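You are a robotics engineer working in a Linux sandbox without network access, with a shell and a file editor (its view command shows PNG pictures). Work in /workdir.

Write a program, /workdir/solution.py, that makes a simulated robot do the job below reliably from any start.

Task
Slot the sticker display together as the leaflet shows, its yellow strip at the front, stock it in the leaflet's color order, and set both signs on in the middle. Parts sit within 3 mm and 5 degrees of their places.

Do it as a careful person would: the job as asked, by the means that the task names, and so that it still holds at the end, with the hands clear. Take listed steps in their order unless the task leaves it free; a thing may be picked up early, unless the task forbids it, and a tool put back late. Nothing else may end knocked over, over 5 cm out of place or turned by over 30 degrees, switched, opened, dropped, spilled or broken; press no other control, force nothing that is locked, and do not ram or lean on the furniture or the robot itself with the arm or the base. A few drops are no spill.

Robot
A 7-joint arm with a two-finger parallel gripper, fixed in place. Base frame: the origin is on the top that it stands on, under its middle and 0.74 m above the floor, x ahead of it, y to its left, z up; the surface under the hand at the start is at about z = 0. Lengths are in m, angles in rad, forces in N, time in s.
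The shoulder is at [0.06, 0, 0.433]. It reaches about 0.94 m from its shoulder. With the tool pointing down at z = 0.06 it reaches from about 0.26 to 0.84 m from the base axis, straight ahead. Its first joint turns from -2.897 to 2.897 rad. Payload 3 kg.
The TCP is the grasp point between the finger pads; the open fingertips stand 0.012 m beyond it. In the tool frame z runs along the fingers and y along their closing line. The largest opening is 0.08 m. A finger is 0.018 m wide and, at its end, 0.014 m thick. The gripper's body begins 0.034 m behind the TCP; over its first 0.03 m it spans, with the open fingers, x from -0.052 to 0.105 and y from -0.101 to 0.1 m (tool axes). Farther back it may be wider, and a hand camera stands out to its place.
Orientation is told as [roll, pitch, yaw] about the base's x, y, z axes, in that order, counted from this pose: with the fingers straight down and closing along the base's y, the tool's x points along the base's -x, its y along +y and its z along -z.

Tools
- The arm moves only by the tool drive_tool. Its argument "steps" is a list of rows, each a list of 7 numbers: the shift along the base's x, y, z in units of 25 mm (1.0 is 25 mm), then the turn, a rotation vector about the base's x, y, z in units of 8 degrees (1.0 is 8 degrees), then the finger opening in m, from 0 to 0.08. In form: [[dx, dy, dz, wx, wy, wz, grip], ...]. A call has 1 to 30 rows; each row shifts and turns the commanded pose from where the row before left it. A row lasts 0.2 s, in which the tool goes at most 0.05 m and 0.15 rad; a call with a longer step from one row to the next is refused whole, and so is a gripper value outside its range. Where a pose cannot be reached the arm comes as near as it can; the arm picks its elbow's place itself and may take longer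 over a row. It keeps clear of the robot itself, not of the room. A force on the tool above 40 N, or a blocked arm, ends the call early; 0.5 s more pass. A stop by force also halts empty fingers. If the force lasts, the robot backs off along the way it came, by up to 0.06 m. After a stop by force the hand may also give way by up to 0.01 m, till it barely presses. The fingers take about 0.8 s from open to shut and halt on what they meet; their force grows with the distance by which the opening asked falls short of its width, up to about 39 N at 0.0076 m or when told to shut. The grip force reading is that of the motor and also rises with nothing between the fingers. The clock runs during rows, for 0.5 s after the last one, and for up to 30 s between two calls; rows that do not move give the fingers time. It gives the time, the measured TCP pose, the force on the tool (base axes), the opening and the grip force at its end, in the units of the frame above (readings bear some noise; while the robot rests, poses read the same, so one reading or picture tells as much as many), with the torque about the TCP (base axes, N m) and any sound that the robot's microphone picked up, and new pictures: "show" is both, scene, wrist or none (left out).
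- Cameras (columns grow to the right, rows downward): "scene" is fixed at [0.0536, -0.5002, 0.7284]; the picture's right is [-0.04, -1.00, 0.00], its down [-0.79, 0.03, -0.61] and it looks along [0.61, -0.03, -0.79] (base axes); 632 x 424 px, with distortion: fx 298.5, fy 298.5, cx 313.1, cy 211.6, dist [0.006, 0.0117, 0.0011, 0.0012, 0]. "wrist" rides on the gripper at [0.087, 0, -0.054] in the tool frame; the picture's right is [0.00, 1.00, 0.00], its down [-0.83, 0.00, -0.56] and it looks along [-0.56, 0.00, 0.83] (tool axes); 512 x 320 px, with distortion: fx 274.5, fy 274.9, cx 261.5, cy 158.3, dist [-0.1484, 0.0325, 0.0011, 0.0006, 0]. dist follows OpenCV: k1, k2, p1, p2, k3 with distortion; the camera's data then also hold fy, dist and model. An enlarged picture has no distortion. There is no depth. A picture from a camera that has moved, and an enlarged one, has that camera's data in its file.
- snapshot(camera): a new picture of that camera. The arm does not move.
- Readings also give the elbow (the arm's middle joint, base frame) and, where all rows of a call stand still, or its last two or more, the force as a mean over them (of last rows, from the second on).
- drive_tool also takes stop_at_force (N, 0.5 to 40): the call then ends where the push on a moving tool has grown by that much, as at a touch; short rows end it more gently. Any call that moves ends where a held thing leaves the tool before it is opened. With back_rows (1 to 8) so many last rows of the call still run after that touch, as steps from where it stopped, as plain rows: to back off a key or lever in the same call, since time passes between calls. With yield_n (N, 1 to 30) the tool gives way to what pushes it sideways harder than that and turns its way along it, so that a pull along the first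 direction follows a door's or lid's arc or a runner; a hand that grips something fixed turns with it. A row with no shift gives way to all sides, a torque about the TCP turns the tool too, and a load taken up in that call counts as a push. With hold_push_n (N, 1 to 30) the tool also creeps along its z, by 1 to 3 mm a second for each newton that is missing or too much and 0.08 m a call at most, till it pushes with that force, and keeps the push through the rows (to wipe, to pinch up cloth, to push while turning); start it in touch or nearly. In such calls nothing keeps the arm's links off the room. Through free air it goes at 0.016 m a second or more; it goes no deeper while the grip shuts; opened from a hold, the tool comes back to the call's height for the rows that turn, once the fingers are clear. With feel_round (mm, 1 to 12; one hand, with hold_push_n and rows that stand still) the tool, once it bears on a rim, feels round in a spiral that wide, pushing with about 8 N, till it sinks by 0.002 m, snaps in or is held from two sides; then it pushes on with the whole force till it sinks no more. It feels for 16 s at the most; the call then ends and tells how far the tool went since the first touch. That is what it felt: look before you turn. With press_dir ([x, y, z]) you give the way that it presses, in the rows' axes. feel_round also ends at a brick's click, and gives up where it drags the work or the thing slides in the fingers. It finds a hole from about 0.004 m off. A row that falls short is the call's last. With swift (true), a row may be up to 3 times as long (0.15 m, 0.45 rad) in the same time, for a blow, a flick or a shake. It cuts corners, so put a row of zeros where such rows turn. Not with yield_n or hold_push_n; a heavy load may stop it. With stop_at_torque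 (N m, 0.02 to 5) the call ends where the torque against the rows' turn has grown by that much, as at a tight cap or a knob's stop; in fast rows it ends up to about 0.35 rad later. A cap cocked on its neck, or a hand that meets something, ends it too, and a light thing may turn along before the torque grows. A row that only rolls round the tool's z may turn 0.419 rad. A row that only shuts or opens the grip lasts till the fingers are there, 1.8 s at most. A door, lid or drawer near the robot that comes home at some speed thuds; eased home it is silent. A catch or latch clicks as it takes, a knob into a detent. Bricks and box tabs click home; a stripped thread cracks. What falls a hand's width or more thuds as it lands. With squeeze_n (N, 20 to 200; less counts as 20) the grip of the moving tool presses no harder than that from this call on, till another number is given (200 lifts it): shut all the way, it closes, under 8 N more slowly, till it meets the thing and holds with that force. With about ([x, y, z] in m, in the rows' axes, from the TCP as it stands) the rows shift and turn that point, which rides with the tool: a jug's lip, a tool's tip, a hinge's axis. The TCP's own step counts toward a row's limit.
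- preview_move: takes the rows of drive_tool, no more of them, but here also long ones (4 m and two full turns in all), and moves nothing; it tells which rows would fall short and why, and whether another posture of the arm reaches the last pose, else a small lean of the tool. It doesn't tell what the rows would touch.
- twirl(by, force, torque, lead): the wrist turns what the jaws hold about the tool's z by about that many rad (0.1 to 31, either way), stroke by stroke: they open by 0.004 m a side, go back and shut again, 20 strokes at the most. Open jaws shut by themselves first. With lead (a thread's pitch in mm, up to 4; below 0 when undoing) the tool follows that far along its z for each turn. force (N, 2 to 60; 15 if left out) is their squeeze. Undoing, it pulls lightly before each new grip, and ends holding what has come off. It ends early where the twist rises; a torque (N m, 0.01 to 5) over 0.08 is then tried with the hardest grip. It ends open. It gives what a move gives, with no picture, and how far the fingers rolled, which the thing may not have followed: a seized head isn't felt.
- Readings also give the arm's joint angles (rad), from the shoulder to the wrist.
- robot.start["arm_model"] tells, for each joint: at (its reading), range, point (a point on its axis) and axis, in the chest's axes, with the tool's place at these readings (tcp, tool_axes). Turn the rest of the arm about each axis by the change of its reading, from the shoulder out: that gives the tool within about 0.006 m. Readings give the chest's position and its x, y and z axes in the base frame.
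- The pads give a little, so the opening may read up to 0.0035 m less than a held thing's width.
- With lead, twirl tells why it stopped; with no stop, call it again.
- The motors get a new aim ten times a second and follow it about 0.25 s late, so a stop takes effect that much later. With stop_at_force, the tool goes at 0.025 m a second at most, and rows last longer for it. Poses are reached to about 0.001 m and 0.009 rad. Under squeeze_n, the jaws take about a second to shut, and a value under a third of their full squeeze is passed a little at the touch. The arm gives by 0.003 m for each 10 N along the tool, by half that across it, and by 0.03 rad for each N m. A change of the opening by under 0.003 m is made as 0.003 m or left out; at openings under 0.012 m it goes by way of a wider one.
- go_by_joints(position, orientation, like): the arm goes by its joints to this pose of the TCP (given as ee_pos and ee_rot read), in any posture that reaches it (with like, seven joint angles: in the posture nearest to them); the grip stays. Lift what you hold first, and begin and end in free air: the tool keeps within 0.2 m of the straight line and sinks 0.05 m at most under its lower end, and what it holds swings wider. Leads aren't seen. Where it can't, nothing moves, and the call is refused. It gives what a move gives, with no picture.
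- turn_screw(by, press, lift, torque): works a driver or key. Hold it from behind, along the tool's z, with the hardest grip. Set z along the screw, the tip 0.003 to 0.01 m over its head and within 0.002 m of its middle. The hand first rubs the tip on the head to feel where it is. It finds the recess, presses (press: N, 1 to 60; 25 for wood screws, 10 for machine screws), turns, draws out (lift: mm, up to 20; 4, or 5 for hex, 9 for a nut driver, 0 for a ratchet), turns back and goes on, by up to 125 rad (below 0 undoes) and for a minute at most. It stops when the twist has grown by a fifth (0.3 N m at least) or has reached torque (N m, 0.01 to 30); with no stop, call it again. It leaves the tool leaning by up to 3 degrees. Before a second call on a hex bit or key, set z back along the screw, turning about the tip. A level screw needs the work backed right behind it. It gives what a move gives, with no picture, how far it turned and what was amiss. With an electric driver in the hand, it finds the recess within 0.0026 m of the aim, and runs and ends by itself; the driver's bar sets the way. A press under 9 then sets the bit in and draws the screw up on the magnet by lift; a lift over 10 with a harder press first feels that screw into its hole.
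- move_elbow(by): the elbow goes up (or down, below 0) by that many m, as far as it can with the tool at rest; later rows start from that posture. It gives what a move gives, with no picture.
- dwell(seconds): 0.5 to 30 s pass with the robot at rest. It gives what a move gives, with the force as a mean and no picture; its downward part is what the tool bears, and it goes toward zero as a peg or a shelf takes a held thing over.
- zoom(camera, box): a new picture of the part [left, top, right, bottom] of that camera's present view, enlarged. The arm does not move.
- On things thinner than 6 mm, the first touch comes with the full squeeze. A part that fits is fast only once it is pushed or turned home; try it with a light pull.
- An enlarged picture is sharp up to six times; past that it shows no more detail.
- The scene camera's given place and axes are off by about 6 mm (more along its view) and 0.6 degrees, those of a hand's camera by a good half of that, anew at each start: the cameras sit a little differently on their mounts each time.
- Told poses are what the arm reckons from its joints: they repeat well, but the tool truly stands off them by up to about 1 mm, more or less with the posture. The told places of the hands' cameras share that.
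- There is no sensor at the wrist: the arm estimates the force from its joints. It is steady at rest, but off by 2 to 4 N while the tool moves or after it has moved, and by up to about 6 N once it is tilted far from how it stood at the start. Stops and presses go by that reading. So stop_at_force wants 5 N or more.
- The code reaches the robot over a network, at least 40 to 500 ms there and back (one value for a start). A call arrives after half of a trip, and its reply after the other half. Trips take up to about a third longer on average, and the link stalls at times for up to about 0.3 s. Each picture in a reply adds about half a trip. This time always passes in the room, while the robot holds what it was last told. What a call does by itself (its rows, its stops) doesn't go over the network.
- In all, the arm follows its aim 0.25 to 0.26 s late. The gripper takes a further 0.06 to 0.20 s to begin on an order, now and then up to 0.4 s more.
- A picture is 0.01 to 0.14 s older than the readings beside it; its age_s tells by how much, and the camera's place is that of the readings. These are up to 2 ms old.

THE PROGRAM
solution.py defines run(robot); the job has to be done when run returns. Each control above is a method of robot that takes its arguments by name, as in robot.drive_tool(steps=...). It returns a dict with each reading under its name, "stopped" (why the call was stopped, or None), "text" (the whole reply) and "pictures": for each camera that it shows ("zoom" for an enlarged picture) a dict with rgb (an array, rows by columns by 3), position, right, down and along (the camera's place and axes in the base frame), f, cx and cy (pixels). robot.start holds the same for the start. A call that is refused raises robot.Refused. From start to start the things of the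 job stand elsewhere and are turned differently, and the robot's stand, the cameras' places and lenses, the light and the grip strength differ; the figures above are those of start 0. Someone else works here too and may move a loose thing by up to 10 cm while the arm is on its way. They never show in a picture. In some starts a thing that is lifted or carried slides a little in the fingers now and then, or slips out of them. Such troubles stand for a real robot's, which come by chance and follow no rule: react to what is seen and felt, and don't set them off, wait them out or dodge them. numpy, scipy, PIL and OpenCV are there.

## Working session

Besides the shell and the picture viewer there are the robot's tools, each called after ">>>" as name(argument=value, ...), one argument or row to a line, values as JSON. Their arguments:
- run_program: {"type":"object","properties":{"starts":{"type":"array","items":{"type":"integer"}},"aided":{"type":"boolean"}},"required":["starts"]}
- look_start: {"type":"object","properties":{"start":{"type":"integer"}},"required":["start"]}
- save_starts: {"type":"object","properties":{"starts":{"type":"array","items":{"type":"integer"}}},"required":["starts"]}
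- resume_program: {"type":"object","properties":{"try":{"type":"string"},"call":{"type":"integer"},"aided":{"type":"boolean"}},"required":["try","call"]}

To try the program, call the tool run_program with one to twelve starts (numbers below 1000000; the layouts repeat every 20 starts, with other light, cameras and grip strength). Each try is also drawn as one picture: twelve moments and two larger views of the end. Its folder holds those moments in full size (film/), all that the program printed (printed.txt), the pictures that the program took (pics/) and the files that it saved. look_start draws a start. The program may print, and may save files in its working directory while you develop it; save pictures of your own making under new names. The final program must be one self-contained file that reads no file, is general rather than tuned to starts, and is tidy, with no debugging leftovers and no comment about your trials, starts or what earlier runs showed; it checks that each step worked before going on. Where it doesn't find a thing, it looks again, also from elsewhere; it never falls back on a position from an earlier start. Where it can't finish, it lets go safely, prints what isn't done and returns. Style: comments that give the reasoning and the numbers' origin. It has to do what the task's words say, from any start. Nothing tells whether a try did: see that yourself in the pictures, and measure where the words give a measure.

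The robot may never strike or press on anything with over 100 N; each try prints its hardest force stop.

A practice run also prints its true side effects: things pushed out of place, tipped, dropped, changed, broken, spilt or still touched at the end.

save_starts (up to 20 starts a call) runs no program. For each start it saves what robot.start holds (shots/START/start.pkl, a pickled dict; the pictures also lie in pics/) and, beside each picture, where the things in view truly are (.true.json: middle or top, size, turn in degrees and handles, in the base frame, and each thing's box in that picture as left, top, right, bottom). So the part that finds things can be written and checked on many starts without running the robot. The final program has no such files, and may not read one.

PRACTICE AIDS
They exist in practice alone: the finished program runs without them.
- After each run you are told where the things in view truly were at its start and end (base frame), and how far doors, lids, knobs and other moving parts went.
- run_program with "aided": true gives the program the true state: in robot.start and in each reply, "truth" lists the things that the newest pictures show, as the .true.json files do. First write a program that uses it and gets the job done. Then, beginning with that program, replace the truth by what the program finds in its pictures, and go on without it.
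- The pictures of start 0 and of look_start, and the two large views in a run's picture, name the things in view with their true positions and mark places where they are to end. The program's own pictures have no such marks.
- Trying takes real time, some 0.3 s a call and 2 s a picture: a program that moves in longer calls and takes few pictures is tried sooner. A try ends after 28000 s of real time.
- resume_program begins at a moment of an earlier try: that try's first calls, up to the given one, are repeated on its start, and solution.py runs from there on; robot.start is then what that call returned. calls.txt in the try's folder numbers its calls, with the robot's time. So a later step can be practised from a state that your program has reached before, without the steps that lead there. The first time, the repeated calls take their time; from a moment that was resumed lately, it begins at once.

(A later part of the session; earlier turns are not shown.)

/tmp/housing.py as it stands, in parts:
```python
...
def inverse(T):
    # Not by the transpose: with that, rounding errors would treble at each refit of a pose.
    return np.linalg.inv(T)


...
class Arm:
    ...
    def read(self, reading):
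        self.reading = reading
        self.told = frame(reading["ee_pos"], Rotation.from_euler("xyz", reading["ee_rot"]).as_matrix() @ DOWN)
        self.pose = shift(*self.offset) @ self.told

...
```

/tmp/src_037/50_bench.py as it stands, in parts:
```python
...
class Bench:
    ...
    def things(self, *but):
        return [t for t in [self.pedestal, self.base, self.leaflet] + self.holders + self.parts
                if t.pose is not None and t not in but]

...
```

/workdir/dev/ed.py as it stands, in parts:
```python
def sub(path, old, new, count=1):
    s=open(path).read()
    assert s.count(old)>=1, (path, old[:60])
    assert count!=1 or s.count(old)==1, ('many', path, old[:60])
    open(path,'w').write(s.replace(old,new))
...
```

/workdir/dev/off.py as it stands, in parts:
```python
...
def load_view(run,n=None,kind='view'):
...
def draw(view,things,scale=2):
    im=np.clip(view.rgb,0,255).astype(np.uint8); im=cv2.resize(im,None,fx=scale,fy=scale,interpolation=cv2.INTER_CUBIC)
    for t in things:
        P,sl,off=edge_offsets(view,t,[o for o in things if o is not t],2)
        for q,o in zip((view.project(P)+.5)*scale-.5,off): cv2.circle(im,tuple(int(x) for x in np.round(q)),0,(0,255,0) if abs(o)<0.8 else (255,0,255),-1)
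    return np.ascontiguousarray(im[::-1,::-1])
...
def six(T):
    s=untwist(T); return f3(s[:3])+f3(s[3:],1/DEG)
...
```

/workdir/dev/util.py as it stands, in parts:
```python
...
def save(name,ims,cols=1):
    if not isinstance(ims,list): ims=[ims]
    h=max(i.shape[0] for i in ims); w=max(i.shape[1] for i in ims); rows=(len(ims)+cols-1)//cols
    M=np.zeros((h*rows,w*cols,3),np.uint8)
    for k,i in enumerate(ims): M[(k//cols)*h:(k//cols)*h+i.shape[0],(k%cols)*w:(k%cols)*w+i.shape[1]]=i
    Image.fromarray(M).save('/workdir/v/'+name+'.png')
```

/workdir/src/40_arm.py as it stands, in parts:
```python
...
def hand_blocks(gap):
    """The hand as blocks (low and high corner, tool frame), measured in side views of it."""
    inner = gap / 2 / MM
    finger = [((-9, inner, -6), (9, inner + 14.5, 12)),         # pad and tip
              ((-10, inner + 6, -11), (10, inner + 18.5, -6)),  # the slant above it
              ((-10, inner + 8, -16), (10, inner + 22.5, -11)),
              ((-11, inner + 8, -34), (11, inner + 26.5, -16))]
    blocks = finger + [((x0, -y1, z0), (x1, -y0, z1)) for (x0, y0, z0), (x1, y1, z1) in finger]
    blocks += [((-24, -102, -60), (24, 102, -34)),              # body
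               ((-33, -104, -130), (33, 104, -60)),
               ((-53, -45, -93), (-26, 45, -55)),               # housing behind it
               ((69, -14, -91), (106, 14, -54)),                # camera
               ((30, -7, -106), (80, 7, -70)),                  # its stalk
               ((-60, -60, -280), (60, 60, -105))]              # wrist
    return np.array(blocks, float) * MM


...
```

```bash
cd /workdir && cat dev/off.py && cat /tmp/d20.sh && cat dev/hooks.py && cat dev/ed.py && cat build.sh
```

```text
# offline helpers: load solution + a saved view as a Job
import sys, os, pickle, glob, time
sys.path.insert(0,'/workdir/dev')
exec(''.join(open(f).read() for f in sorted(glob.glob('/workdir/src/*.py'))))
from util import save
class FakeRobot:
    def __init__(s,start): s.start=start
_h=open('/workdir/dev/hooks.py').read(); exec(_h[_h.index('def _restore'):_h.index('def _dump')])
def load_view(run,n=None,kind='view'):
    d0=glob.glob(f'/workdir/runs/{run}')[0]
    f=sorted(glob.glob(d0+'/view*.pkl'))[-1] if n is None else f'{d0}/{kind}{n:03d}.pkl'
    d=pickle.load(open(f,'rb'))
    st=d0+'/start.pkl'
    job=Job(FakeRobot(pickle.load(open(st if os.path.exists(st) else f"/workdir/shots/{int(d0.split('start')[-1])%20}/start.pkl",'rb'))))
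    _restore(job,d); H=d['hand']
    job.arm.read(dict(job.arm.reading,finger_gap=d['gap'])); job.arm.pose=job.arm.aim=H; job.truth=d['truth']
    if 'rgb' not in d: return job,None
    T=d['told']
    view=View(dict(rgb=d['rgb'],position=T[:3,3],right=T[:3,0],down=T[:3,1],along=T[:3,2],f=d['f'],cx=d['centre'][0],cy=d['centre'][1]),job.camera if kind=='view' else Camera(),Thing('hand',fingers_shape(round(d['gap']/MM*2)/2),H))
    return job,view
def draw(view,things,scale=2):
    im=np.clip(view.rgb,0,255).astype(np.uint8); im=cv2.resize(im,None,fx=scale,fy=scale,interpolation=cv2.INTER_CUBIC)
    for t in things:
        P,sl,off=edge_offsets(view,t,[o for o in things if o is not t],2)
        for q,o in zip((view.project(P)+.5)*scale-.5,off): cv2.circle(im,tuple(int(x) for x in np.round(q)),0,(0,255,0) if abs(o)<0.8 else (255,0,255),-1)
    return np.ascontiguousarray(im[::-1,::-1])
def dry_run(job,verbose=True,only=None):
    for w in job.sequence if only is None else [job.by[only]]:
        for k in range(12):
            if w.placed: break
            t=time.time(); c=job.next_carry(w)
            if not c:
                print('   FAIL',w.name,'r %.2f'%np.linalg.norm(w.middle[:2]),f3(apply(inverse(job.base.pose),w.middle),d=0),'t %.1f'%(time.time()-t)); w.pose=job.places(w)[0]; w.placed=True; break
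            part,last,goal=c.part,c.stop.kind=='home',c.stop.pose
            l=lean_of(c.grasp.over(part.pose))/DEG
            if verbose or not last or c.price>4.5 or time.time()-t>2: print('  ',w.name,'|',part.name if part is not w else '','' if last else c.stop.kind.upper()+f3(apply(inverse(job.base.pose),goal[:3,3]),d=0)+str(goal[2,:3].round(1)),f3(c.grasp.tool[:3,3],d=0),'w %.0f'%(c.grasp.width*1000),'lean %.0f %.0f'%(l,lean_of(goal@c.grasp.tool)/DEG),'roll %.0f'%(c.grasp.roll/DEG),'price %.2f open %.0f t %.1f'%(c.price-3,c.opening*1000,time.time()-t))
            if not part.carrier and not part.holder:
                cells=np.argwhere(np.isfinite(job.bare.votes)); job.bare.votes[tuple(cells[np.linalg.norm(job.bare.points(cells)-part.middle*[1,1,0],axis=1)<0.045].T)]=1
            part.pose=goal; part.placed=last; part.shut_in=False
        else: print('   LOOP',w.name)
def f3(v,k=1000,d=1): return "("+" ".join(f"{x*k:.{d}f}" for x in np.ravel(v))+")"
def six(T):
    s=untwist(T); return f3(s[:3])+f3(s[3:],1/DEG)
if __name__=='__main__':
    # off.py run scale cols n n n : overlays with the poses known at the next saved view
    run,scale,cols=sys.argv[1],int(sys.argv[2]),int(sys.argv[3]); ims=[]
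    for n in sys.argv[4:]:
        job,view=load_view(run,int(n)); ims.append(draw(view,job.things(),scale) if scale>1 else np.ascontiguousarray(view.rgb.astype(np.uint8)[::-1,::-1]))
        cv2.putText(ims[-1],n,(4,14),0,0.5,(255,0,255),1)
    save('a',ims,cols)
set -- $(cat /tmp/R20)
python3 /tmp/dry.py ${@:1:10} > /tmp/d_a.txt 2>&1 & python3 /tmp/dry.py ${@:11:10} > /tmp/d_b.txt 2>&1; wait; cat /tmp/d_a.txt /tmp/d_b.txt > /tmp/d.txt; /tmp/c.sh /tmp/d.txt

# ---- dev hooks (not part of the final program)
import time as _time, pickle as _pickle, traceback as _tb, os as _os, json as _json
_CFG = _json.load(open('/workdir/dev/cfg.json'))
_CFG.update(_CFG.get('per', {}).get(_os.getcwd().split('start')[-1], {}))
_LOG = open("log.txt", "w"); _JOINTS = open("joints.txt", "w")
_S = dict(n=0, truth=[], job=None, t0=_time.time(), k=0, sim=0)
class _Stop(BaseException): pass
def log(*a):
    print(f"[{_S['n']:3d} {_S['sim']:4.0f}s]", *a, file=_LOG, flush=True)
def _f(v, k=1000, d=1):
    return "(" + " ".join(f"{x*k:.{d}f}" for x in np.ravel(v)) + ")"
def _six(T):
    s = untwist(T); return _f(s[:3]) + _f(s[3:], 1 / DEG)
class _Robot:
    def __init__(self, r, start): self.r = r; self.start = start; self.Refused = r.Refused
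    def __getattr__(self, name):
        fn = getattr(self.r, name)
        def call(**kw):
            if _time.time() - _S['t0'] > _CFG['real']: raise _Stop('watchdog')
            if _S['n'] - _S.get('n0', 0) >= _CFG.get('calls', 1e9): raise _Stop('calls')
            out = fn(**kw); _S['n'] += 1; _S['sim'] = out.get('time_s', _S['sim'])
            if out.get('truth'): _S['truth'] = out['truth']
            if name == 'drive_tool':
                _S['text'] = out['text']
                if out['stopped'] and 'stop_at_force' not in kw or out['stopped'] and 'force' not in str(out['stopped']) and 'touch' not in str(out['stopped']): log('STOPPED', out['stopped'], '|', out['text'][:300].replace('\n', ' '))
            for line in out.get('text', '').split('\n'):
                if 'sound' in line.lower() or 'heard' in line.lower(): log('SOUND', line)
                if 'leant' in line or 'struck' in line or 'outside' in line: log('LEANT', line, out.get('joint angles'))
            if 'joint angles' in out: print(_S['n'], *out['joint angles'], file=_JOINTS, flush=True)
            return out
        return call
def _wrap(cls, name, after=None, before=None):
    fn = getattr(cls, name)
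    def w(self, *a, **k):
        ctx = before(self, *a, **k) if before else None
        try: out = fn(self, *a, **k)
        except Trouble as e:
            if not getattr(e, 'logged', 0):
                log('TROUBLE in', name, ':', e); e.logged = 1
                if 'short' in str(e): log('   goal', _f(a[0][-1][:3, 3]) if name == 'move' else '', 'text', _S['text'].replace('\n', ' ')[:900])
            raise
        if after: after(self, ctx, out, *a, **k)
        return out
    setattr(cls, name, w)
def _state(self):
    return dict(gap=self.arm.gap, error=self.camera.error, gain=self.camera.gain, hand=self.arm.pose, reading={k: v for k, v in self.arm.reading.items() if k in ('ee_pos', 'ee_rot', 'finger_gap', 'time_s', 'joint angles')},
                things={t.name: t.pose for t in self.backdrop() + [self.mat] if t.name != 'holder'}, holders=[(t.shape.size[0], t.pose) for t in self.holders], owners={p.name: p.holder.pose for p in self.parts if p.holder in self.holders}, may_lie=[p.name for p in self.parts if p.may_lie], held_by=self.held_by and tuple(self.held_by), placed=[p.name for p in self.parts if p.placed],
                held=self.held and self.held.name, bare=self.bare.votes.astype(np.float16), grasp=self.grasp, truth=_S['truth'], mount=self.mount, offset=self.arm.offset, held_gap=self.held_gap, taken_from=self.taken_from,
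                sequence=[p.name for p in self.sequence], doubt=[p.name for p in self.parts if p.in_doubt], mishaps=self.mishaps, aim=self.arm.aim, last_seen={p.name: p.last_seen for p in self.parts}, grip=self.arm.grip, ceiling=self.unseen)
def _restore(job, d):
    job.by = {t.name: t for t in job.parts + [job.base, job.leaflet, job.mat, job.table, job.pedestal]}
    for name, pose in d['things'].items(): job.by[name].pose = pose
    job.holders = []
    if job.mat.pose is not None: job.level = job.mat.pose[2, 3]
    owners = d.get('owners') or {p.name: P for p, (l, P) in zip(sorted([p for p in job.parts if p.holder], key=lambda part: -len(part.shape.specks) * part.shape.speck_area), d['holders'])}
    for n, P in owners.items(): job.by[n].holder.pose = P; job.holders.append(job.by[n].holder)
    for n in d.get('may_lie', []): job.by[n].may_lie = True
    job.held_by = d.get('held_by') and Grasp(*d['held_by'])
    for name in d['placed']: job.by[name].placed = True
    job.held = job.by[d['held']] if d['held'] else None; job.grasp = d['grasp']; job.held_gap = d.get('held_gap', d['gap']); job.taken_from = d.get('taken_from')
    job.camera.error, job.camera.gain, job.unseen = d['error'], d['gain'], d.get('ceiling', 0.135)
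    job.mount, job.arm.offset, job.arm.grip = d.get('mount', job.mount), d.get('offset', np.zeros(3)), d.get('grip', OPEN)
    job.bare.votes = d['bare'].astype(float)
    if 'sequence' in d: job.sequence = [job.by[n] for n in d['sequence']]
    for i, p in enumerate(job.sequence[9:-1]): assign(p, i // 3, 2 - i % 3)
    for n in d.get('doubt', []): job.by[n].in_doubt = True
    job.mishaps = list(d.get('mishaps', []))
    for n, v in d.get('last_seen', {}).items(): job.by[n].last_seen = v
def _dump(self, view, name):
    _pickle.dump(dict(_state(self), rgb=view.rgb.astype(np.uint8), told=view.told, f=view.f, centre=view.centre), open(f"{name}{_S['n']:03d}.pkl", "wb"))
_wrap(Bench, 'snap', lambda self, ctx, view, *a, **k: _dump(self, view, 'view'))
def _true(self, part):
    key = {'side': 'side', 'rail': 'rail', 'box': part.name.split()[0]}.get(part.name.split()[1], part.name.split()[0])
    L = _S['truth'] if isinstance(_S['truth'], list) else _S['truth'].get('things', [])
    L = [t for t in L if key in t['name'] and 'centre' in t]
    if not L or part.pose is None: return ''
    t = min(L, key=lambda t: np.linalg.norm(t['centre'] - part.middle))
    return ' TRUE-est ' + _f(self.base.pose[:3, :3].T @ (t['centre'] - part.middle), d=0) + ' tilt %s/%.0f' % (t.get('tilt'), np.arccos(np.clip(part.pose[2, 2], -1, 1)) / DEG) + ' yaw %.0f' % ((t['yaw'] - heading(part.pose[:3, 0]) / DEG + 45) % 90 - 45)
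def _track(self, before, out, part, view, *a):
    if out is False or (out and (apart(before, part.pose)[0] > 0.003 or apart(before, part.pose)[1] > 0.05)):
        log('  track', part.name, out, 'merit %.2f' % _S.get('merit', 0), _six(inverse(before) @ part.pose), _true(self, part))
_wrap(Job, 'track', _track, lambda self, part, view, *a: part.pose)
_refine = refine
def refine(*a):
    _S['merit'] = _refine(*a); return _S['merit']
_fit = fit
def fit(*a, **k):
    out = _fit(*a, **k); _S['share'] = out[0]; return out
_wrap(Bench, 'seek', lambda self, c, out, part, *a, **k: _S.get('started') and log('  seek', part.name, out, out and _f(part.middle), _true(self, part)))
def _sd(self, before, out, view=None):
    d = apart(before, self.base.pose)
    if not out or _S['share'] < 0.8 or d[0] > 0.0007 or d[1] > 0.004: log('  display', out, 'share %.2f' % _S['share'], _six(inverse(before) @ self.base.pose))
_wrap(Job, 'sight_display', _sd, lambda self, view=None: self.base.pose)
def _sh(self, before, out, view):
    log('  held merit %.2f' % out, _six(inverse(before) @ self.grasp), 'gap %.1f' % (self.arm.gap * 1000), _true(self, self.held))
    if _CFG.get('scene') and self.held:
        v = View(self.robot.start['pictures']['scene'], Camera()); u = v.project(self.held.middle)
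        u = np.clip(u, (66, 44), (566, 380)); box = [int(x) for x in np.r_[u - (66, 44), u + (66, 44)]]
        _dump(self, View(self.robot.zoom(camera='scene', box=box)['pictures']['zoom'], Camera()), 'scene')
_wrap(Job, 'sight_held', _sh, lambda self, view: self.grasp)
def _lower(self, c, out, goal, *a):
    T = inverse(self.base.pose); r = self.arm.reading
    log('  lower h=%.1f' % (out * 1000), 'off', _f((T[:3, :3] @ (self.held.pose[:3, 3] - goal[:3, 3]))[:2]), 'F', _f(T[:3, :3] @ r['contact_force'], 1, 0), '' if r['stopped'] else 'free', 'LIMIT' if 'limit' in str(r['stopped']) else '')
_wrap(Job, 'lower', _lower)
def _take(self, c, out, part, grasp):
    log('  took', part.name, _f(grasp.tool[:3, 3], d=0), 'w %.0f open %.0f gap %.1f lean %.0f roll %.0f price %.2f' % (grasp.width * 1000, _S['carry'].opening * 1000, self.arm.gap * 1000, lean_of(self.arm.pose) / DEG, grasp.roll / DEG, _S['carry'].price), 'r %.2f' % np.linalg.norm(self.arm.pose[:2, 3]), c)
def _pre(self, part):
    _S['started'] = 1; log(part.name.upper(), 'real %.0f cpu %.0f j3 %.1f' % (_time.time() - _S['t0'], _time.process_time(), self.arm.reading['joint angles'][2]))
    _pickle.dump(_state(self), open(f"state{_S['n']:03d}.pkl", "wb"))
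    if _CFG.get('until', '-') in part.name: raise _Stop('until')
_wrap(Job, 'take', _take, lambda self, part, plan: _true(self, part))
_wrap(Job, 'advance', None, _pre)
_wrap(Job, 'approach', lambda self, c, out, w: (_S.update(carry=out), out is None and log('  already in place')))
_wrap(Job, 'set_down', lambda self, c, out, goal, *a: log('  parked at', _f(apply(inverse(self.base.pose), goal[:3, 3]), d=0), 'up', goal[2, :3].round(1)))
_wrap(Bench, 'lose', None, lambda self, part: log('  LOST', part.name))
_wrap(Arm, 'unwind', lambda self, c, out: log('  unwound', c, self.reading['joint angles']), lambda self: self.reading['joint angles'])
def _insp(self, c, out, part, views):
    m = frame(part.shape.middle); d = apart(self.nearest_place(part) @ m, part.pose @ m)
    log('  inspect', part.name, 'ok' if out else 'BAD', len(views), 'merit %.2f %.1f mm %.1f deg' % (_S['merit'], d[0] * 1000, d[1] / DEG), _f(apply(inverse(self.base.pose), part.pose[:3, 3]) - np.array(part.place) * MM), _true(self, part))
_wrap(Job, 'inspect', _insp)
def _refit(self, before, out, part, view):
    if part is _S.get('taking'):
        log('  last look %.2f' % out, _six(inverse(before) @ part.pose), _true(self, part))
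_wrap(Job, 'refit', _refit, lambda self, part, view: part.pose)
_wrap(Job, 'close_in', lambda *a: _S.update(taking=None), lambda self, part, plan: _S.update(taking=part))
_mbv = merit_by_view
def merit_by_view(*a):
    out = _mbv(*a); _S.setdefault('finds', []).append(round(float(out), 2)); return out
_wrap(Bench, 'judge', lambda self, c, out, part, *a: log('  STUDIED', part.name, out, _S['finds'], out and ('at ' + _f(apply(inverse(self.base.pose), part.middle), d=0) + ' up %s' % part.pose[2, :3].round(2)), _true(self, part)), lambda self, *a: _S.update(finds=[], merit=0))
_wrap(Job, 'recover', None, lambda self: (_S.update(taking=None), log('  RECOVER', self.held and self.held.name)))
_wrap(Job, 'review', None, lambda self: log('REVIEW'))
_wrap(Job, 'plan', lambda self, c, out, part, *a, **k: (_time.process_time() - c > 2 or not out) and log('  plan', part.name, 'cpu %.1f' % (_time.process_time() - c), out and out.part.name), lambda *a, **k: _time.process_time())
for _n in ('insert', 'hover', 'travel', 'move', 'find', 'make_sure_of'): _wrap(Job, _n)
# drops on purpose: cfg "drops": {part name or "box": share of the carry}
_travel = Job.travel
def _dropping(self, goal):
    want = _CFG.get('drops', {}); key = self.held and next((k for k in want if k in self.held.name and _S.setdefault('dropped', []).count(k) < want[k] and self.held.name not in _S['dropped']), None)
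    if key:
        _S['dropped'] += list({key, self.held.name}); path = self.route(goal); rng = np.random.default_rng(_S['n'])
        k = int(len(path) * rng.uniform(*_CFG.get('where', (0.15, 0.7)))); self.arm.follow(path[:k + 1], pace=0.03); g = self.arm.grip
        self.arm.grip = self.arm.gap + 0.004; self.arm.follow(path[k + 1:k + 3] or path[-1:], pace=0.03); self.arm.set_grip(g)
        log('  DROPPED ON PURPOSE', self.held.name, 'from %.0f mm' % ((self.underside(self.arm.pose) - self.level) * 1000)); self.check_hold()
    _travel(self, goal)
Job.travel = _dropping
_see_to = Job.see_to
Job.see_to = lambda self, part: None if _CFG.get('skip', '-') in part.name else _see_to(self, part)
_run = run
def run(robot):
    start = robot.start
    if 'arm_model' not in start or start['time_s'] > 1:
        def _when(folder, n): return float([l for l in open(f'{folder}/calls.txt') if l.split()[0] == str(n)][0].split()[1])
        folder, n = min(_CFG['resume'], key=lambda r: abs(_when(*r) - start['time_s'])); _S['n'] = n; _S['n0'] = n
        log('RESUMED', folder, n, start.get('time_s'), start.get('joint angles'))
        start = _pickle.load(open(f'{folder}/start.pkl', 'rb'))
        f = f'{folder}/state{n:03d}.pkl'
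        d = _pickle.load(open(f if _os.path.exists(f) else f'{folder}/view{n:03d}.pkl', 'rb'))
        def prepare(job):
            _S['started'] = 1; _restore(job, d); job.arm.read(robot.start if 'ee_pos' in robot.start else dict(start, **d['reading'])); job.arm.aim = job.arm.told
            if _CFG.get('exp'): exec(open(_CFG['exp']).read(), dict(globals(), job=job)); raise _Stop('exp')
        Job.prepare = prepare
    _pickle.dump(start, open('start.pkl', 'wb')); log('CFG', _os.getcwd(), _CFG.get('drops'))
    try: _run(_Robot(robot, start))
    except _Stop as e: log('STOP', e)
    except Exception: log(_tb.format_exc()); raise
    log('END real %.0f' % (_time.time() - _S['t0']))
def sub(path, old, new, count=1):
    s=open(path).read()
    assert s.count(old)>=1, (path, old[:60])
    assert count!=1 or s.count(old)==1, ('many', path, old[:60])
    open(path,'w').write(s.replace(old,new))
def cut(path, start, end, new):
    s=open(path).read(); i=s.index(start); j=s.index(end,i) if end else len(s)
    open(path,'w').write(s[:i]+new+s[j:])
G,K,V,A,P,B,N,J=['/workdir/src/'+f+'.py' for f in ('10_geometry','20_kit','30_vision','40_arm','45_parts','50_bench','55_plans','60_job')]
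#!/bin/bash
cd /workdir
if [ "$1" = final ]; then cat src/*.py > solution.py; else cat src/*.py dev/hooks.py > solution.py; fi
python -m py_compile solution.py && python -m pyflakes solution.py 2>/dev/null; wc -l solution.py
```

```bash
cd /workdir && cat src/10_geometry.py src/20_kit.py
```

```text
"""Slots the sticker display together, stocks it in the leaflet's colour order and sets both signs on.

The hand camera surveys the mat and reads the leaflet. Each part is then carried to its place in the leaflet's
order, with a look before the grip, a look at it in the fingers, a way in by touch and a look at the result.
What is in the hand's way, has fallen or has been moved is found and carried by the same means.
"""

import collections
import contextlib
import functools
import itertools

import cv2
import numpy as np
from scipy.ndimage import distance_transform_edt, maximum_filter1d
from scipy.optimize import linear_sum_assignment
from scipy.spatial import ConvexHull
from scipy.spatial.transform import Rotation

MM = 0.001
DEG = np.pi / 180
EX, EY, EZ = np.eye(3)


# ----------------------------------------------------------------------------
# Frames: 4 x 4 matrices, metres
# ----------------------------------------------------------------------------

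def frame(origin=(0, 0, 0), axes=None):
    T = np.eye(4)
    T[:3, 3] = origin
    if axes is not None:
        T[:3, :3] = axes
    return T


def shift(x=0.0, y=0.0, z=0.0):
    return frame((x, y, z))


def turn(axis, angle):
    return frame(axes=Rotation.from_rotvec(np.asarray(axis, float) * angle).as_matrix())


def twist(six):
    """The frame for a shift (three numbers) and a rotation vector (three more); or many at once."""
    six = np.array(six, float)
    T = np.zeros(six.shape[:-1] + (4, 4))
    T[..., :3, :3] = Rotation.from_rotvec(six[..., 3:].reshape(-1, 3)).as_matrix().reshape(T[..., :3, :3].shape)
    T[..., :3, 3], T[..., 3, 3] = six[..., :3], 1
    return T


def untwist(T):
    return np.r_[T[:3, 3], Rotation.from_matrix(T[:3, :3]).as_rotvec()]


def inverse(T):
    # Not by the transpose: with that, rounding errors would treble at each refit of a pose.
    return np.linalg.inv(T)


def apply(T, points):
    return np.asarray(points, float) @ T[:3, :3].T + T[:3, 3]


def unit(v):
    v = np.asarray(v, float)
    return v / np.maximum(np.linalg.norm(v, axis=-1, keepdims=True), 1e-12)


def heading(v):
    return np.arctan2(v[1], v[0])


def levelled(T, z):
    """The frame set upright at this height; its place on the table and its heading stay."""
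    return frame([*T[:2, 3], z]) @ turn(EZ, heading(T[:3, 0]))


def apart(A, B):
    """Distance and angle between two frames."""
    six = untwist(inverse(A) @ B)
    return np.linalg.norm(six[:3]), np.linalg.norm(six[3:])


def between(A, B, share):
    """The frame that share of the way from A to B, on a straight line and the short way round."""
    spin = Rotation.from_matrix(B[:3, :3] @ A[:3, :3].T).as_rotvec()
    return frame(A[:3, 3] + share * (B[:3, 3] - A[:3, 3]),
                 Rotation.from_rotvec(share * spin).as_matrix() @ A[:3, :3])


def corners_of(low, high):
    return np.array(list(itertools.product(*zip(low, high))), float)


def distances_to_blocks(points, blocks):
    """From each point to the nearest block (low and high corner); zero if it lies inside."""
    outside = np.maximum(0, np.maximum(blocks[:, None, 0] - points, points - blocks[:, None, 1]))
    return np.sqrt((outside ** 2).sum(2).min(0))


def scatter(count, dimensions):
    """Evenly spread points in the unit square or cube (an additive recurrence: no grid, no clumps)."""
    root = 2.0
    for _ in range(20):
        root = (1 + root) ** (1 / (dimensions + 1))
    return (0.5 + np.outer(np.arange(count), root ** -np.arange(1, dimensions + 1.0))) % 1


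class Shape:
    """A rigid thing in its own frame, built in millimetres and kept in metres.

    It has four descriptions: points along its edges and coloured specks on its faces (both
    are matched with pictures), convex solids (they hide what is behind them) and points on
    its skin (for clearances).
    """

    def __init__(self, colour, speck_area=4.0):
        self.colour = colour
        self.speck_area = speck_area
        self.edge_step = 0.4 * speck_area ** 0.5
        # One row per edge point: place, direction, the normals of the two faces that meet
        # there, and the way to the brighter side where that is known.
        self.edges = np.zeros((0, 5, 3))
        self.specks = np.zeros((0, 2, 3))     # place and normal
        self.paints = np.zeros(0, "U8")       # each speck's colour
        self.solids = []
        self.skin = np.zeros((0, 3))
        self.vertices = np.zeros((0, 3))

    def edge(self, a, b, normal, other, bright=(0, 0, 0)):
        count = max(1, int(np.linalg.norm(b - a) / self.edge_step))
        rows = np.empty((count, 5, 3))
        rows[:, 0] = (a + np.outer((np.arange(count) + 0.5) / count, b - a)) * MM
        rows[:, 1:] = [unit(b - a), normal, other, bright]
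        self.edges = np.concatenate([self.edges, rows])

    @staticmethod
    def within(outline, normal, points):
        flat = np.delete(np.eye(3), np.argmax(abs(normal)), axis=1)
        polygon = (outline @ flat).astype(np.float32)
        return np.array([cv2.pointPolygonTest(polygon, tuple(p), False) >= 0 for p in points @ flat], bool)

    def face(self, outline, normal):
        outline = np.array(outline)
        u = unit(outline[1] - outline[0]) if len(outline) == 4 else np.eye(3)[np.argmin(abs(normal))]
        axes = np.array([u, np.cross(normal, u)])
        flat = (outline - outline[0]) @ axes.T
        size = np.ptp(flat, axis=0)
        points = outline[0] + (flat.min(0) + size * scatter(round(size.prod() / self.speck_area), 2)) @ axes
        points = points[self.within(outline, normal, points)]
        rows = np.stack([points * MM, np.tile(normal, (len(points), 1))], 1)
        self.specks = np.concatenate([self.specks, rows])
        self.paints = np.append(self.paints, [self.colour] * len(points))

    def solid(self, vertices):
        vertices, step = np.array(vertices, float), 2 * self.speck_area ** 0.5
        hull = ConvexHull(vertices)
        self.solids.append(np.unique(np.round(hull.equations, 6), axis=0) * [1, 1, 1, MM])
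        self.vertices = np.concatenate([self.vertices, vertices * MM])
        points = [self.skin / MM, vertices]
        for triangle in vertices[hull.simplices]:
            a, b, c = min(itertools.permutations(triangle), key=lambda t: np.linalg.norm(t[2] - t[1]))
            for s in np.linspace(0, 1, int(np.linalg.norm(b - a) / step) + 2):
                p, q = a + s * (b - a), a + s * (c - a)
                points.append(np.linspace(p, q, int(np.linalg.norm(q - p) / step) + 2))
        points = np.concatenate(points)
        _, first = np.unique(np.round(points / (0.7 * step)), axis=0, return_index=True)
        self.skin = np.concatenate([points[first], vertices]) * MM
        return self

    def prism(self, outline, low, high, axis):
        """Edges and faces of an anticlockwise outline drawn out along x (0), y (1) or z (2)."""
        u, v = np.delete(np.eye(3), axis, axis=0)
        w = np.eye(3)[axis]
        points = [a * u + b * v for a, b in outline]
        steps = [np.subtract(q, p) for p, q in zip(outline, outline[1:] + outline[:1])]
        normals = [unit(d[1] * u - d[0] * v) for d in steps]
        for i, p in enumerate(points):
            q = points[(i + 1) % len(points)]
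            self.face([p + low * w, q + low * w, q + high * w, p + high * w], normals[i])
            self.edge(p + low * w, q + low * w, normals[i], -w)
            self.edge(p + high * w, q + high * w, normals[i], w)
            if normals[i] @ normals[i - 1] < 0.9:
                self.edge(p + low * w, p + high * w, normals[i], normals[i - 1])
        self.face([p + low * w for p in points], -w)
        self.face([p + high * w for p in points], w)
        return self

    def block(self, low, high):
        (x0, y0, z0), (x1, y1, z1) = low, high
        return self.prism([(x0, y0), (x1, y0), (x1, y1), (x0, y1)], z0, z1, 2).solid(corners_of(low, high))

    def plate(self, lower, upper, thickness):
        """A sheet in the x-z plane between two profiles, both given from left to right."""
        self.prism(lower + upper[::-1], -thickness / 2, thickness / 2, 1)
        cuts = sorted({x for x, _ in lower + upper})
        for x0, x1 in zip(cuts, cuts[1:]):
            self.solid([(x, y, np.interp(x + nudge, *zip(*profile)))
                        for x, nudge in ((x0, 1e-6), (x1, -1e-6)) for profile in (lower, upper)
                        for y in (-thickness / 2, thickness / 2)])
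        return self

    def mark(self, outline, normal, colour, brightness=0):
        """Print or a hole on a face. No colour: any will do. Its rim counts as an edge where the
        inside is known to be brighter (1) or darker (-1) than the outside."""
        outline = np.array(outline, float)
        on = np.nonzero((self.specks[:, 1] @ normal > 0.9)
                        & (abs((self.specks[:, 0] / MM - outline[0]) @ normal) < 0.5))[0]
        self.paints[on[self.within(outline, normal, self.specks[on, 0] / MM)]] = colour
        for a, b in zip(outline, np.roll(outline, -1, axis=0)) if brightness else ():
            inward = np.cross(normal, unit(b - a))
            self.edge(a, b, normal, normal, brightness * inward * np.sign(inward @ (outline.mean(0) - a)))
        return self

    def colours(self):
        return [self.colour] + sorted(set(self.paints) - {self.colour, ""})

    def probes(self):
        return Probes(self)

    def corners(self):
        return corners_of(self.vertices.min(0), self.vertices.max(0))

    @property
    def bounds(self):
        """The one block that holds it."""
        return self.corners[None, [0, -1]]

    @property
    def size(self):
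        return np.ptp(self.vertices, axis=0)

    @property
    def middle(self):
        return self.corners.mean(0)


class Probes:
    """Places at which a picture is asked about a shape: the specks, which should show their
    colour, and a halo 2 mm outside the edges, which should not where an edge is the outline."""

    def __init__(self, shape):
        specks, paints = shape.specks[shape.paints != ""], shape.paints[shape.paints != ""]
        halo = shape.edges[:, 0] + 2 * MM * unit(shape.edges[:, 2] + shape.edges[:, 3])
        hull = ConvexHull(shape.vertices).equations
        outer = ((halo @ hull[:, :3].T + hull[:, 3]).max(1) > MM) & ~shape.edges[:, 4].any(1)
        self.place = np.r_[specks[:, 0], halo[outer]].astype(np.float32)
        self.normals = [np.r_[specks[:, 1], shape.edges[outer, k]].astype(np.float32) for k in (2, 3)]
        self.paint = np.r_[[shape.colours.index(paint) for paint in paints], [0] * outer.sum()]
        self.sign = np.r_[[1] * len(specks), [-1] * outer.sum()].astype(np.float32)
        # The halo counts as a band 3 mm wide.
        self.area = np.where(self.sign > 0, shape.speck_area, 3 * shape.edge_step).astype(np.float32) * MM ** 2

    def cover(self, eyes, pick=slice(None)):
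        """The area that each probe stands for, as seen from each eye."""
        place = self.place[pick]
        first, second = (eyes @ n[pick].T - (place * n[pick]).sum(1) for n in self.normals)
        distance = np.sqrt((eyes ** 2).sum(1)[:, None] - 2 * eyes @ place.T + (place ** 2).sum(1))
        return self.area[pick] * np.where(self.sign[pick] > 0, np.maximum(first, 0) / distance, first * second < 0)


def oblong(centre, length, width, u=EX, v=EY):
    return [np.array(centre) + i * length / 2 * u + j * width / 2 * v
            for i, j in ((-1, -1), (1, -1), (1, 1), (-1, 1))]


def circle(centre, radius, u=EX, v=EY, count=20):
    return [np.array(centre) + radius * (np.cos(a) * u + np.sin(a) * v)
            for a in np.arange(count) * 2 * np.pi / count]


# ----------------------------------------------------------------------------
# The kit. All sizes (mm) were measured in enlarged pictures of its parts.
# A part's frame sits under its middle, x along it, z up. The display's frame sits on the
# middle of the base's top, x to the right and y to the back as seen from the yellow strip.
# ----------------------------------------------------------------------------

# Brown is sought before orange, as it passes for orange more easily than the other way round.
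BOX_COLOURS = ("red", "brown", "orange", "yellow", "green", "teal", "blue", "purple", "pink")
MAT_HEIGHT = 9
BASE_HEIGHT = 18
SIDE_X = 74.55                                # the two slots
SLOT_DEPTH = 8
PEG_Y = (-2.5, 22.0)                          # low step, high step
PEG_HEIGHT = 9
RAIL_Y = (-36.75, -12.25, 12.25, 36.75)       # the sides' notches; the last takes the back panel
RISE = 24                                     # from one tier to the next
BOX_PITCH = 47


def base_shape():
    shape = Shape("wood", 9.0).block((-100, -68, -BASE_HEIGHT), (100, 68, 0))
    for x in (-SIDE_X, SIDE_X):
        shape.mark(oblong((x, 0, 0), 7.3, 101.1), EZ, "", -1)
    shape.mark(oblong((0, -59.55, 0.4), 150.1, 10.9), EZ, "", -1)
    return shape.mark(oblong((0, -59.55, 0.4), 146.9, 7.8), EZ, "yellow", 1)


def step_shape(height, holes_only=False):
    ends = (-70.75, -11.85, 0), (70.75, 11.85, height)
    shape = Shape("wood").solid(corners_of(*ends)) if holes_only else Shape("wood").block(*ends)
    for x in (-45, 45):
        shape.mark(circle((x, 0, 0), 3.5), -EZ, "", -1).mark(circle((x, 0, height), 3.5), EZ, "", -1)
    return shape


def side_shape():
    upper = []
    for tier, x in enumerate(RAIL_Y):
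        top, floor = 30 + RISE * tier, 19 + RISE * tier if tier < 3 else 79
        upper += [(x - 8, top)] if tier else [(-50, top - 3), (-47, top)]
        upper += [(x - 4.4, top), (x - 2.9, top - 1.5), (x - 2.9, floor), (x + 2.9, floor), (x + 2.9, top - 1.5)]
    upper += [(x + 4.4, top), (46, top), (50, top - 4)]
    return Shape("mint").plate([(-50, 2), (-48, 0), (48, 0), (50, 2)], upper, 6)


def rail_shape(height):
    half = [(69.6, 0), (71.1, 1.5), (71.1, height / 2), (77.9, height / 2), (77.9, 1.5), (79.4, 0),
            (86.5, 0), (89.5, 3)]
    upper = [(-89.5, height - 3), (-86.5, height), (86.5, height), (89.5, height - 3)]
    return Shape("white").plate([(-x, z) for x, z in half[::-1]] + half, upper, 5)


def holder_shape(length):
    """The two bars between which a side or a rail stands on the mat."""
    shape = Shape("wood").solid(corners_of((-length / 2, 3.4, 0), (length / 2, 10, 10)))
    return shape.solid(corners_of((-length / 2, -10, 0), (length / 2, -3.4, 10)))


def box_shape(colour):
    shape = Shape(colour).block((-23, -8.5, 0), (23, 8.5, 64))
    for normal in (EY, -EY):
        # The white ring lies nearer the top, so it tells which end is up.
        shape.mark(circle(8.5 * normal + 41 * EZ, 17.5, EX, EZ), normal, "white", 1)
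        shape.mark(circle(8.5 * normal + 41 * EZ, 11.5, EX, EZ), normal, "")
        shape.mark(oblong(8.5 * normal + 12 * EZ, 38, 8, EX, EZ), normal, "")
    return shape


def sign_shape(colour, leg, width, height, picture):
    """A board 3 mm thick on a forked foot."""
    shape = Shape(colour, width / 36).block((-width / 2, -1.5, leg + 3), (width / 2, 1.5, height))
    shape.prism([(-4.1, 0), (-2.9, 0), (-2.9, leg), (2.9, leg), (2.9, 0), (4.1, 0), (4.1, leg + 3), (-4.1, leg + 3)],
                -15, 15, 0)
    for y0, y1, z0 in ((-4.1, -2.9, 0), (2.9, 4.1, 0), (-2.9, 2.9, leg)):
        shape.solid(corners_of((-15, y0, z0), (15, y1, leg + 3)))
    for normal in (EY, -EY):
        shape.mark(oblong(1.5 * normal + picture[0] * EZ, *picture[1:], EX, EZ), normal, "")
    return shape


PLAN_MIDDLE = np.array([151, 0, 44.7])    # the leaflet's view from above: where it is, and its scale
PLAN_SCALE = 0.45


def leaflet_shape():
    """An A3 sheet, with twelve drawings in three rows; it is read from its -y side."""
    shape = Shape("white", 36.0).block((-210, 0, 0), (210, 3, 297))
    for x, z in itertools.product((-151, -50, 50, 151), (45, 131, 217)):
        shape.mark(oblong((x, 0, z), 70, 54, EX, EZ), -EY, "")
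    shape.mark(oblong(PLAN_MIDDLE, 200 * PLAN_SCALE, 136 * PLAN_SCALE, EX, EZ), -EY, "wood", -1)
    return shape.mark(oblong(PLAN_MIDDLE, 179 * PLAN_SCALE, 84 * PLAN_SCALE, EX, EZ), -EY, "")


def mat_shape():
    return Shape("mat", 100.0).block((-380, -180, -1), (380, 180, 0))


def table_shape():
    """The wood round the mat, in the mat's frame."""
    shape = Shape("wood", 1e5)
    for side in (-1, 1):
        shape.solid(corners_of((side * 378, -2000, -2), (side * 2000, 2000, -1)))
        shape.solid(corners_of((-2000, side * 178, -2), (2000, side * 2000, -1)))
    return shape


def pedestal_shape():
    """The robot's own slab and column, in the base frame."""
    shape = Shape("black", 25.0).solid(corners_of((-215, -135, 0), (150, 225, 103)))
    return shape.solid(corners_of((-110, -90, 103), (130, 90, 300)))
```

```bash
cd /workdir && cp /tmp/d.txt /tmp/d_before.txt 2>/dev/null; python3 - <<'E'
exec(open('/workdir/dev/ed.py').read())
sub(A,"((-53, -45, -93), (-26, 45, -55)),               # housing behind it","((-53, -45, -93), (-26, 45, -44)),               # housing behind it")
E
cat > /tmp/t192.py <<'E'
exec(open('/workdir/dev/off.py').read().split("if __name__")[0])
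import glob
print(sorted(glob.glob('/workdir/runs/044_start192/view*'))[-8:], sorted(glob.glob('/workdir/runs/044_start192/state*')))
ims=[]
for n in (94,):
    job,view=load_view('044_start192',n); ims.append(draw(view,job.things(),2))
job,_=load_view('044_start192',96,'state')
for t in job.things():
    print(t.name, six(inverse(job.base.pose)@t.pose))
save('a',ims,1)
E
python3 /tmp/t192.py; grep -n "" runs/044_start192/log.txt | sed -n 20,70p | cut -c1-200
```

```text
['/workdir/runs/044_start192/view132.pkl', '/workdir/runs/044_start192/view135.pkl', '/workdir/runs/044_start192/view137.pkl', '/workdir/runs/044_start192/view141.pkl', '/workdir/runs/044_start192/view148.pkl', '/workdir/runs/044_start192/view151.pkl', '/workdir/runs/044_start192/view153.pkl', '/workdir/runs/044_start192/view157.pkl'] ['/workdir/runs/044_start192/state028.pkl', '/workdir/runs/044_start192/state044.pkl', '/workdir/runs/044_start192/state058.pkl', '/workdir/runs/044_start192/state074.pkl', '/workdir/runs/044_start192/state084.pkl', '/workdir/runs/044_start192/state096.pkl', '/workdir/runs/044_start192/state111.pkl', '/workdir/runs/044_start192/state127.pkl', '/workdir/runs/044_start192/state143.pkl']
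pedestal (-299.0 485.5 -26.9)(-0.0 -0.0 -45.1)
base (0.0 -0.0 -0.0)(-0.0 -0.0 -0.0)
leaflet (-0.2 201.0 -20.6)(-29.7 0.1 0.0)
holder (-45.3 137.3 -17.9)(-0.0 -0.0 90.0)
holder (-110.3 137.4 -18.0)(-0.0 -0.0 90.1)
holder (-250.6 -64.9 -18.0)(-0.0 0.0 180.0)
holder (-250.6 -119.9 -18.0)(-0.0 0.0 179.9)
holder (-250.6 -9.8 -18.0)(-0.0 -0.0 -0.0)
holder (-250.5 45.3 -18.0)(-0.0 -0.0 -0.0)
low step (-0.3 -2.9 -0.0)(-0.1 -0.1 180.0)
high step (-0.1 21.7 -0.2)(0.4 0.0 -179.9)
left side (-75.3 -0.5 -7.7)(0.2 0.0 90.3)
right side (-96.2 141.2 -14.3)(57.6 56.5 75.7)
front rail (-250.6 -64.9 -17.9)(0.1 -0.1 180.0)
middle rail (-250.6 -119.9 -17.9)(-0.1 -0.1 179.9)
rear rail (-249.9 -10.1 -17.9)(0.1 0.0 -0.1)
back panel (-249.5 44.7 -17.9)(-0.0 -0.0 -0.1)
small sign (144.4 159.4 -18.1)(-0.1 -0.3 122.4)
red box (349.0 -156.9 -17.8)(-0.1 -0.0 174.8)
brown box (-48.6 -107.1 -17.9)(0.1 0.2 132.2)
orange box (356.1 100.3 -17.8)(0.1 -0.1 -49.0)
yellow box (188.0 -134.4 -17.8)(-0.0 -0.2 -92.5)
green box (180.3 6.1 -17.8)(-0.0 -0.2 -0.3)
teal box (343.8 -72.8 -17.8)(-0.0 -0.1 154.5)
blue box (285.2 99.2 -17.8)(0.1 -0.0 -160.1)
purple box (243.1 -50.0 -17.8)(-0.1 -0.1 58.2)
pink box (341.1 21.2 -17.8)(0.0 -0.1 -25.8)
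header sign (239.9 140.5 -13.9)(-0.1 0.2 -179.8)
20:[ 67  152s]   held merit 1.73 (-0.5 0.0 -0.0)(0.0 -0.2 0.0) gap 6.0  TRUE-est (1 -0 0) tilt 3/3 yaw 0
21:[ 67  152s]   display True share 0.89 (-0.2 0.9 -0.1)(0.0 0.0 0.1)
22:[ 68  159s]   lower h=1.9 off (0.0 0.3) F (0 -0 1)  
23:[ 74  170s]   inspect left side ok 2 merit 1.69 0.9 mm 0.3 deg (-0.7 -0.5 0.3)  TRUE-est (1 1 -0) tilt 0/0 yaw -0
24:[ 74  170s] RIGHT SIDE real 271 cpu 32 j3 -0.4
25:[ 78  174s]   last look 1.51 (-0.1 0.3 0.0)(-0.0 0.0 -0.1)  TRUE-est (0 0 0) tilt 0/0 yaw 0
26:[ 81  179s]   took right side (22 0 76) w 6 open 24 gap 6.0 lean 0 roll 0 price 3.14 r 0.38  TRUE-est (0 0 0) tilt 0/0 yaw 0
27:[ 82  180s] STOPPED stopped in row 4: the held thing left the tool; the commanded pose is now the measured one | time_s: 180.5 ee_pos: [0.3934, -0.0912, 0.1771] ee_rot: [0.031, -0.054, 2.36] contac
28:[ 82  180s]   LOST right side
29:[ 82  180s] TROUBLE in move : it slipped out of the fingers
30:[ 82  180s]   RECOVER None
31:[ 84  182s] RIGHT SIDE real 283 cpu 33 j3 -0.5
32:[ 87  190s]   seek right side False False 
33:[ 94  214s]   STUDIED right side True [0.73, 1.77] at (-47 140 0) up [0.   0.96 0.28]  TRUE-est (1 -0 0) tilt 73/74 yaw 1
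34:[ 94  214s]   plan right side cpu 0.5 None
35:[ 94  214s] TROUBLE in approach : there is no way to grip the right side
36:[ 94  214s]   RECOVER None
37:[ 96  219s] RIGHT SIDE real 311 cpu 39 j3 0.9
38:[100  234s]   display False share 0.91 (-0.1 0.1 -0.4)(-0.0 0.0 -0.1)
39:[109  265s]   STUDIED right side True [1.02, 1.8] at (-47 140 0) up [0.01 0.96 0.28]  TRUE-est (1 -0 0) tilt 73/74 yaw 1
40:[109  265s]   plan right side cpu 0.5 None
41:[109  265s] TROUBLE in approach : there is no way to grip the right side
42:[109  265s]   RECOVER None
43:[111  269s] RIGHT SIDE real 346 cpu 43 j3 1.7
44:[114  280s]   unwound [-1.093, -0.354, 1.009, 2.217, 0.328, 1.145, -0.255] [-0.007, -0.182, 0.007, 2.229, 0.003, 1.093, 0.002]
45:[116  285s]   display False share 0.94 (-0.0 -0.0 -0.0)(-0.0 0.0 0.0)
46:[125  317s]   STUDIED right side True [0.71, 1.8] at (-47 140 0) up [0.01 0.96 0.28]  TRUE-est (1 -0 0) tilt 73/74 yaw 1
47:[125  317s]   plan right side cpu 0.6 None
48:[125  317s] TROUBLE in approach : there is no way to grip the right side
49:[125  317s]   RECOVER None
50:[127  321s] RIGHT SIDE real 384 cpu 48 j3 1.8
51:[130  332s]   unwound [-0.73, -0.236, 0.688, 2.225, 0.171, 1.107, -0.14] [-0.005, -0.18, 0.003, 2.229, 0.003, 1.093, -0.007]
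52:[132  337s]   display False share 0.93 (-0.2 0.2 0.1)(-0.0 0.0 0.0)
53:[141  368s]   STUDIED right side True [0.69, 1.79] at (-47 140 0) up [0.01 0.96 0.28]  TRUE-est (1 -0 0) tilt 73/74 yaw 1
54:[141  368s]   plan right side cpu 0.7 None
55:[141  368s] TROUBLE in approach : there is no way to grip the right side
56:[141  368s]   RECOVER None
57:[143  373s] RIGHT SIDE real 423 cpu 53 j3 1.8
58:[146  383s]   unwound [-0.737, -0.243, 0.693, 2.227, 0.173, 1.112, -0.134] [-0.005, -0.185, 0.003, 2.232, 0.0, 1.096, 0.003]
59:[148  389s]   display False share 0.90 (0.3 -0.1 -0.2)(-0.0 0.0 -0.0)
60:[157  420s]   STUDIED right side True [0.94, 1.81] at (-47 140 1) up [0.01 0.96 0.28]  TRUE-est (1 -0 0) tilt 73/74 yaw 1
61:[157  420s]   plan right side cpu 0.6 None
62:[157  420s] TROUBLE in approach : there is no way to grip the right side
63:[157  420s]   RECOVER None
64:[159  425s]   RECOVER None
65:[162  429s] END real 466
```

View /workdir/v/a.png

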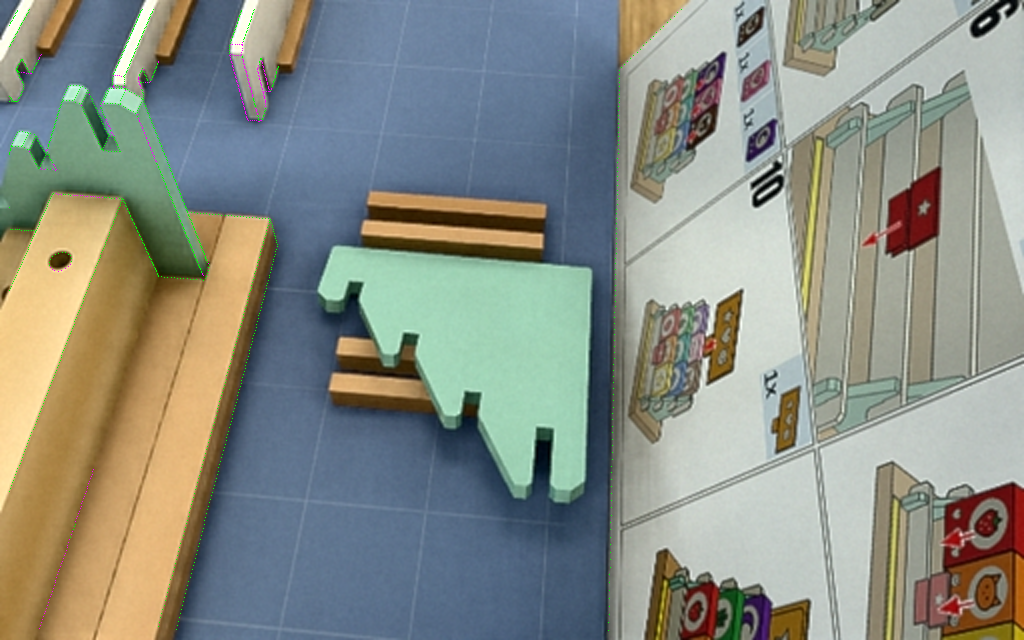

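```bash
cd /workdir && cat /tmp/c.sh; cat /tmp/dry.py; /tmp/c.sh /tmp/d_before.txt | tail -30; time bash /tmp/d20.sh | tail -30
```

```text
sed 's/0.._start//' $1 | awk '/^==/{printf "\n%s:",$2; next} /FAIL|LOOP/{printf " %s(%s %s)",$1,$2,$3; next} /\|  (MAT|HOLDER|DUMP)/{printf " [%s %s]",$1,$(NF-4); next} /MAT|HOLDER|DUMP/{printf " [%s>%s %s]",$1,$4,$(NF-4); next} {printf " (%s %s)",$1,$(NF-4)}'
exec(open('/workdir/dev/off.py').read().split("if __name__")[0])
for run in sys.argv[1:]:
    d0=f'/workdir/runs/{run}'; st=sorted(glob.glob(d0+'/state*.pkl'))
    if not st: print(run,'no state'); continue
    job,_=load_view(run,int(st[0][-7:-4]),'state')
    print('==',run,[p.name for p in job.parts if p.pose is None])
    if any(p.pose is None for p in job.parts): continue
    job.foresee(job.small_sign); dry_run(job,os.environ.get("V"))

100: [low>high 0.75]
81: [small 0.99] (yellow 1.90) [teal 1.72] (green 1.53)
82: (high 3.26) [left>purple 1.30] [small>purple 0.79] [small 1.31] (teal 1.63)
83: [low>back 0.44] [small 0.94] (pink 1.88)
84: [small>header 0.53] (small 1.85) [red>green 0.19] [red 1.86]
85: [low>back 0.77] (high 3.41)
86: [left>orange 0.39] [small>header 0.50] (teal 1.77)
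87: (high 3.41) [small 1.50] [orange 2.21] [orange 2.02] [teal 1.50]
88: [small 1.38] (teal 1.75)
89: [left>small 1.25] [orange 1.54] (teal 1.57)
90: [small>header 0.13] [teal 2.30] [teal 3.43] [green 0.86] [pink 0.81]
91: [small>header 1.00] [red>purple 0.33] [red 3.12] [red 2.16] [red 3.21]
92: [small>header 0.41] [small 1.59] [red 1.77]
93: [purple 2.13] [purple 3.00]
94: (high 3.51) [red 2.46] [teal 1.67]
95: (high 3.61) [red 0.71] [teal 1.42]
96: [low>high 0.65] [small>green 0.71] [small 2.11] (teal 1.82) (brown 3.06)
97: (high 3.01) [small 1.36] (brown 2.47) (pink 2.26)
98: [small 0.75] [teal 1.53] [purple 0.34]
99: [small 0.71] [orange 1.02] [green 0.35]
100: [low>high 0.75]
81: [small 1.00] (yellow 1.90) [teal 1.71] (green 1.53)
82: (high 3.26) [left>purple 1.34] [small>purple 0.69] [small 1.63] (teal 1.63)
83: [low>back 0.44] [left>small 1.43] (small 2.37) (pink 1.88)
84: [small>header 0.53] (small 1.95) [red>green 0.19] [red 1.86]
85: [low>back 0.77] (high 3.41)
86: [left>orange 0.39] [small>header 0.50] (teal 1.77)
87: (high 3.41) [left>blue 1.33] [left>small 1.14] [orange 2.21] [orange 2.02] [teal 1.50]
88: [right>small 1.53] [small 1.56] (teal 1.75)
89: [left>small 1.35] [orange 1.54] (teal 1.57)
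90: [left>green 2.82] [left>small 1.95] [small 1.12] [teal 1.59] [teal 1.27] [teal 3.06] [pink 0.81]
91: [left>small 2.04] [red>purple 0.45] [red>header 1.05] [red 2.90] [red 1.36] [red 3.19]
92: [small>header 0.58] [small 1.59] [red 1.77]
93: [purple 2.13] [purple 3.00]
94: (high 3.51) [red 2.46] [teal 1.67]
95: (high 3.61) (yellow 1.67) [red 0.74] [teal 1.42]
96: [low>high 0.65] [small>green 1.20] [small 2.07] (teal 1.82) (brown 3.06)
97: (high 3.01) [left>small 1.59] (brown 2.47) (pink 2.26)
98: [small 1.26] [teal 1.65] [purple 0.34]
99: [small 0.79] [orange 1.02] [green 0.35]
real	3m59.471s
user	6m28.521s
sys	0m2.482s
```

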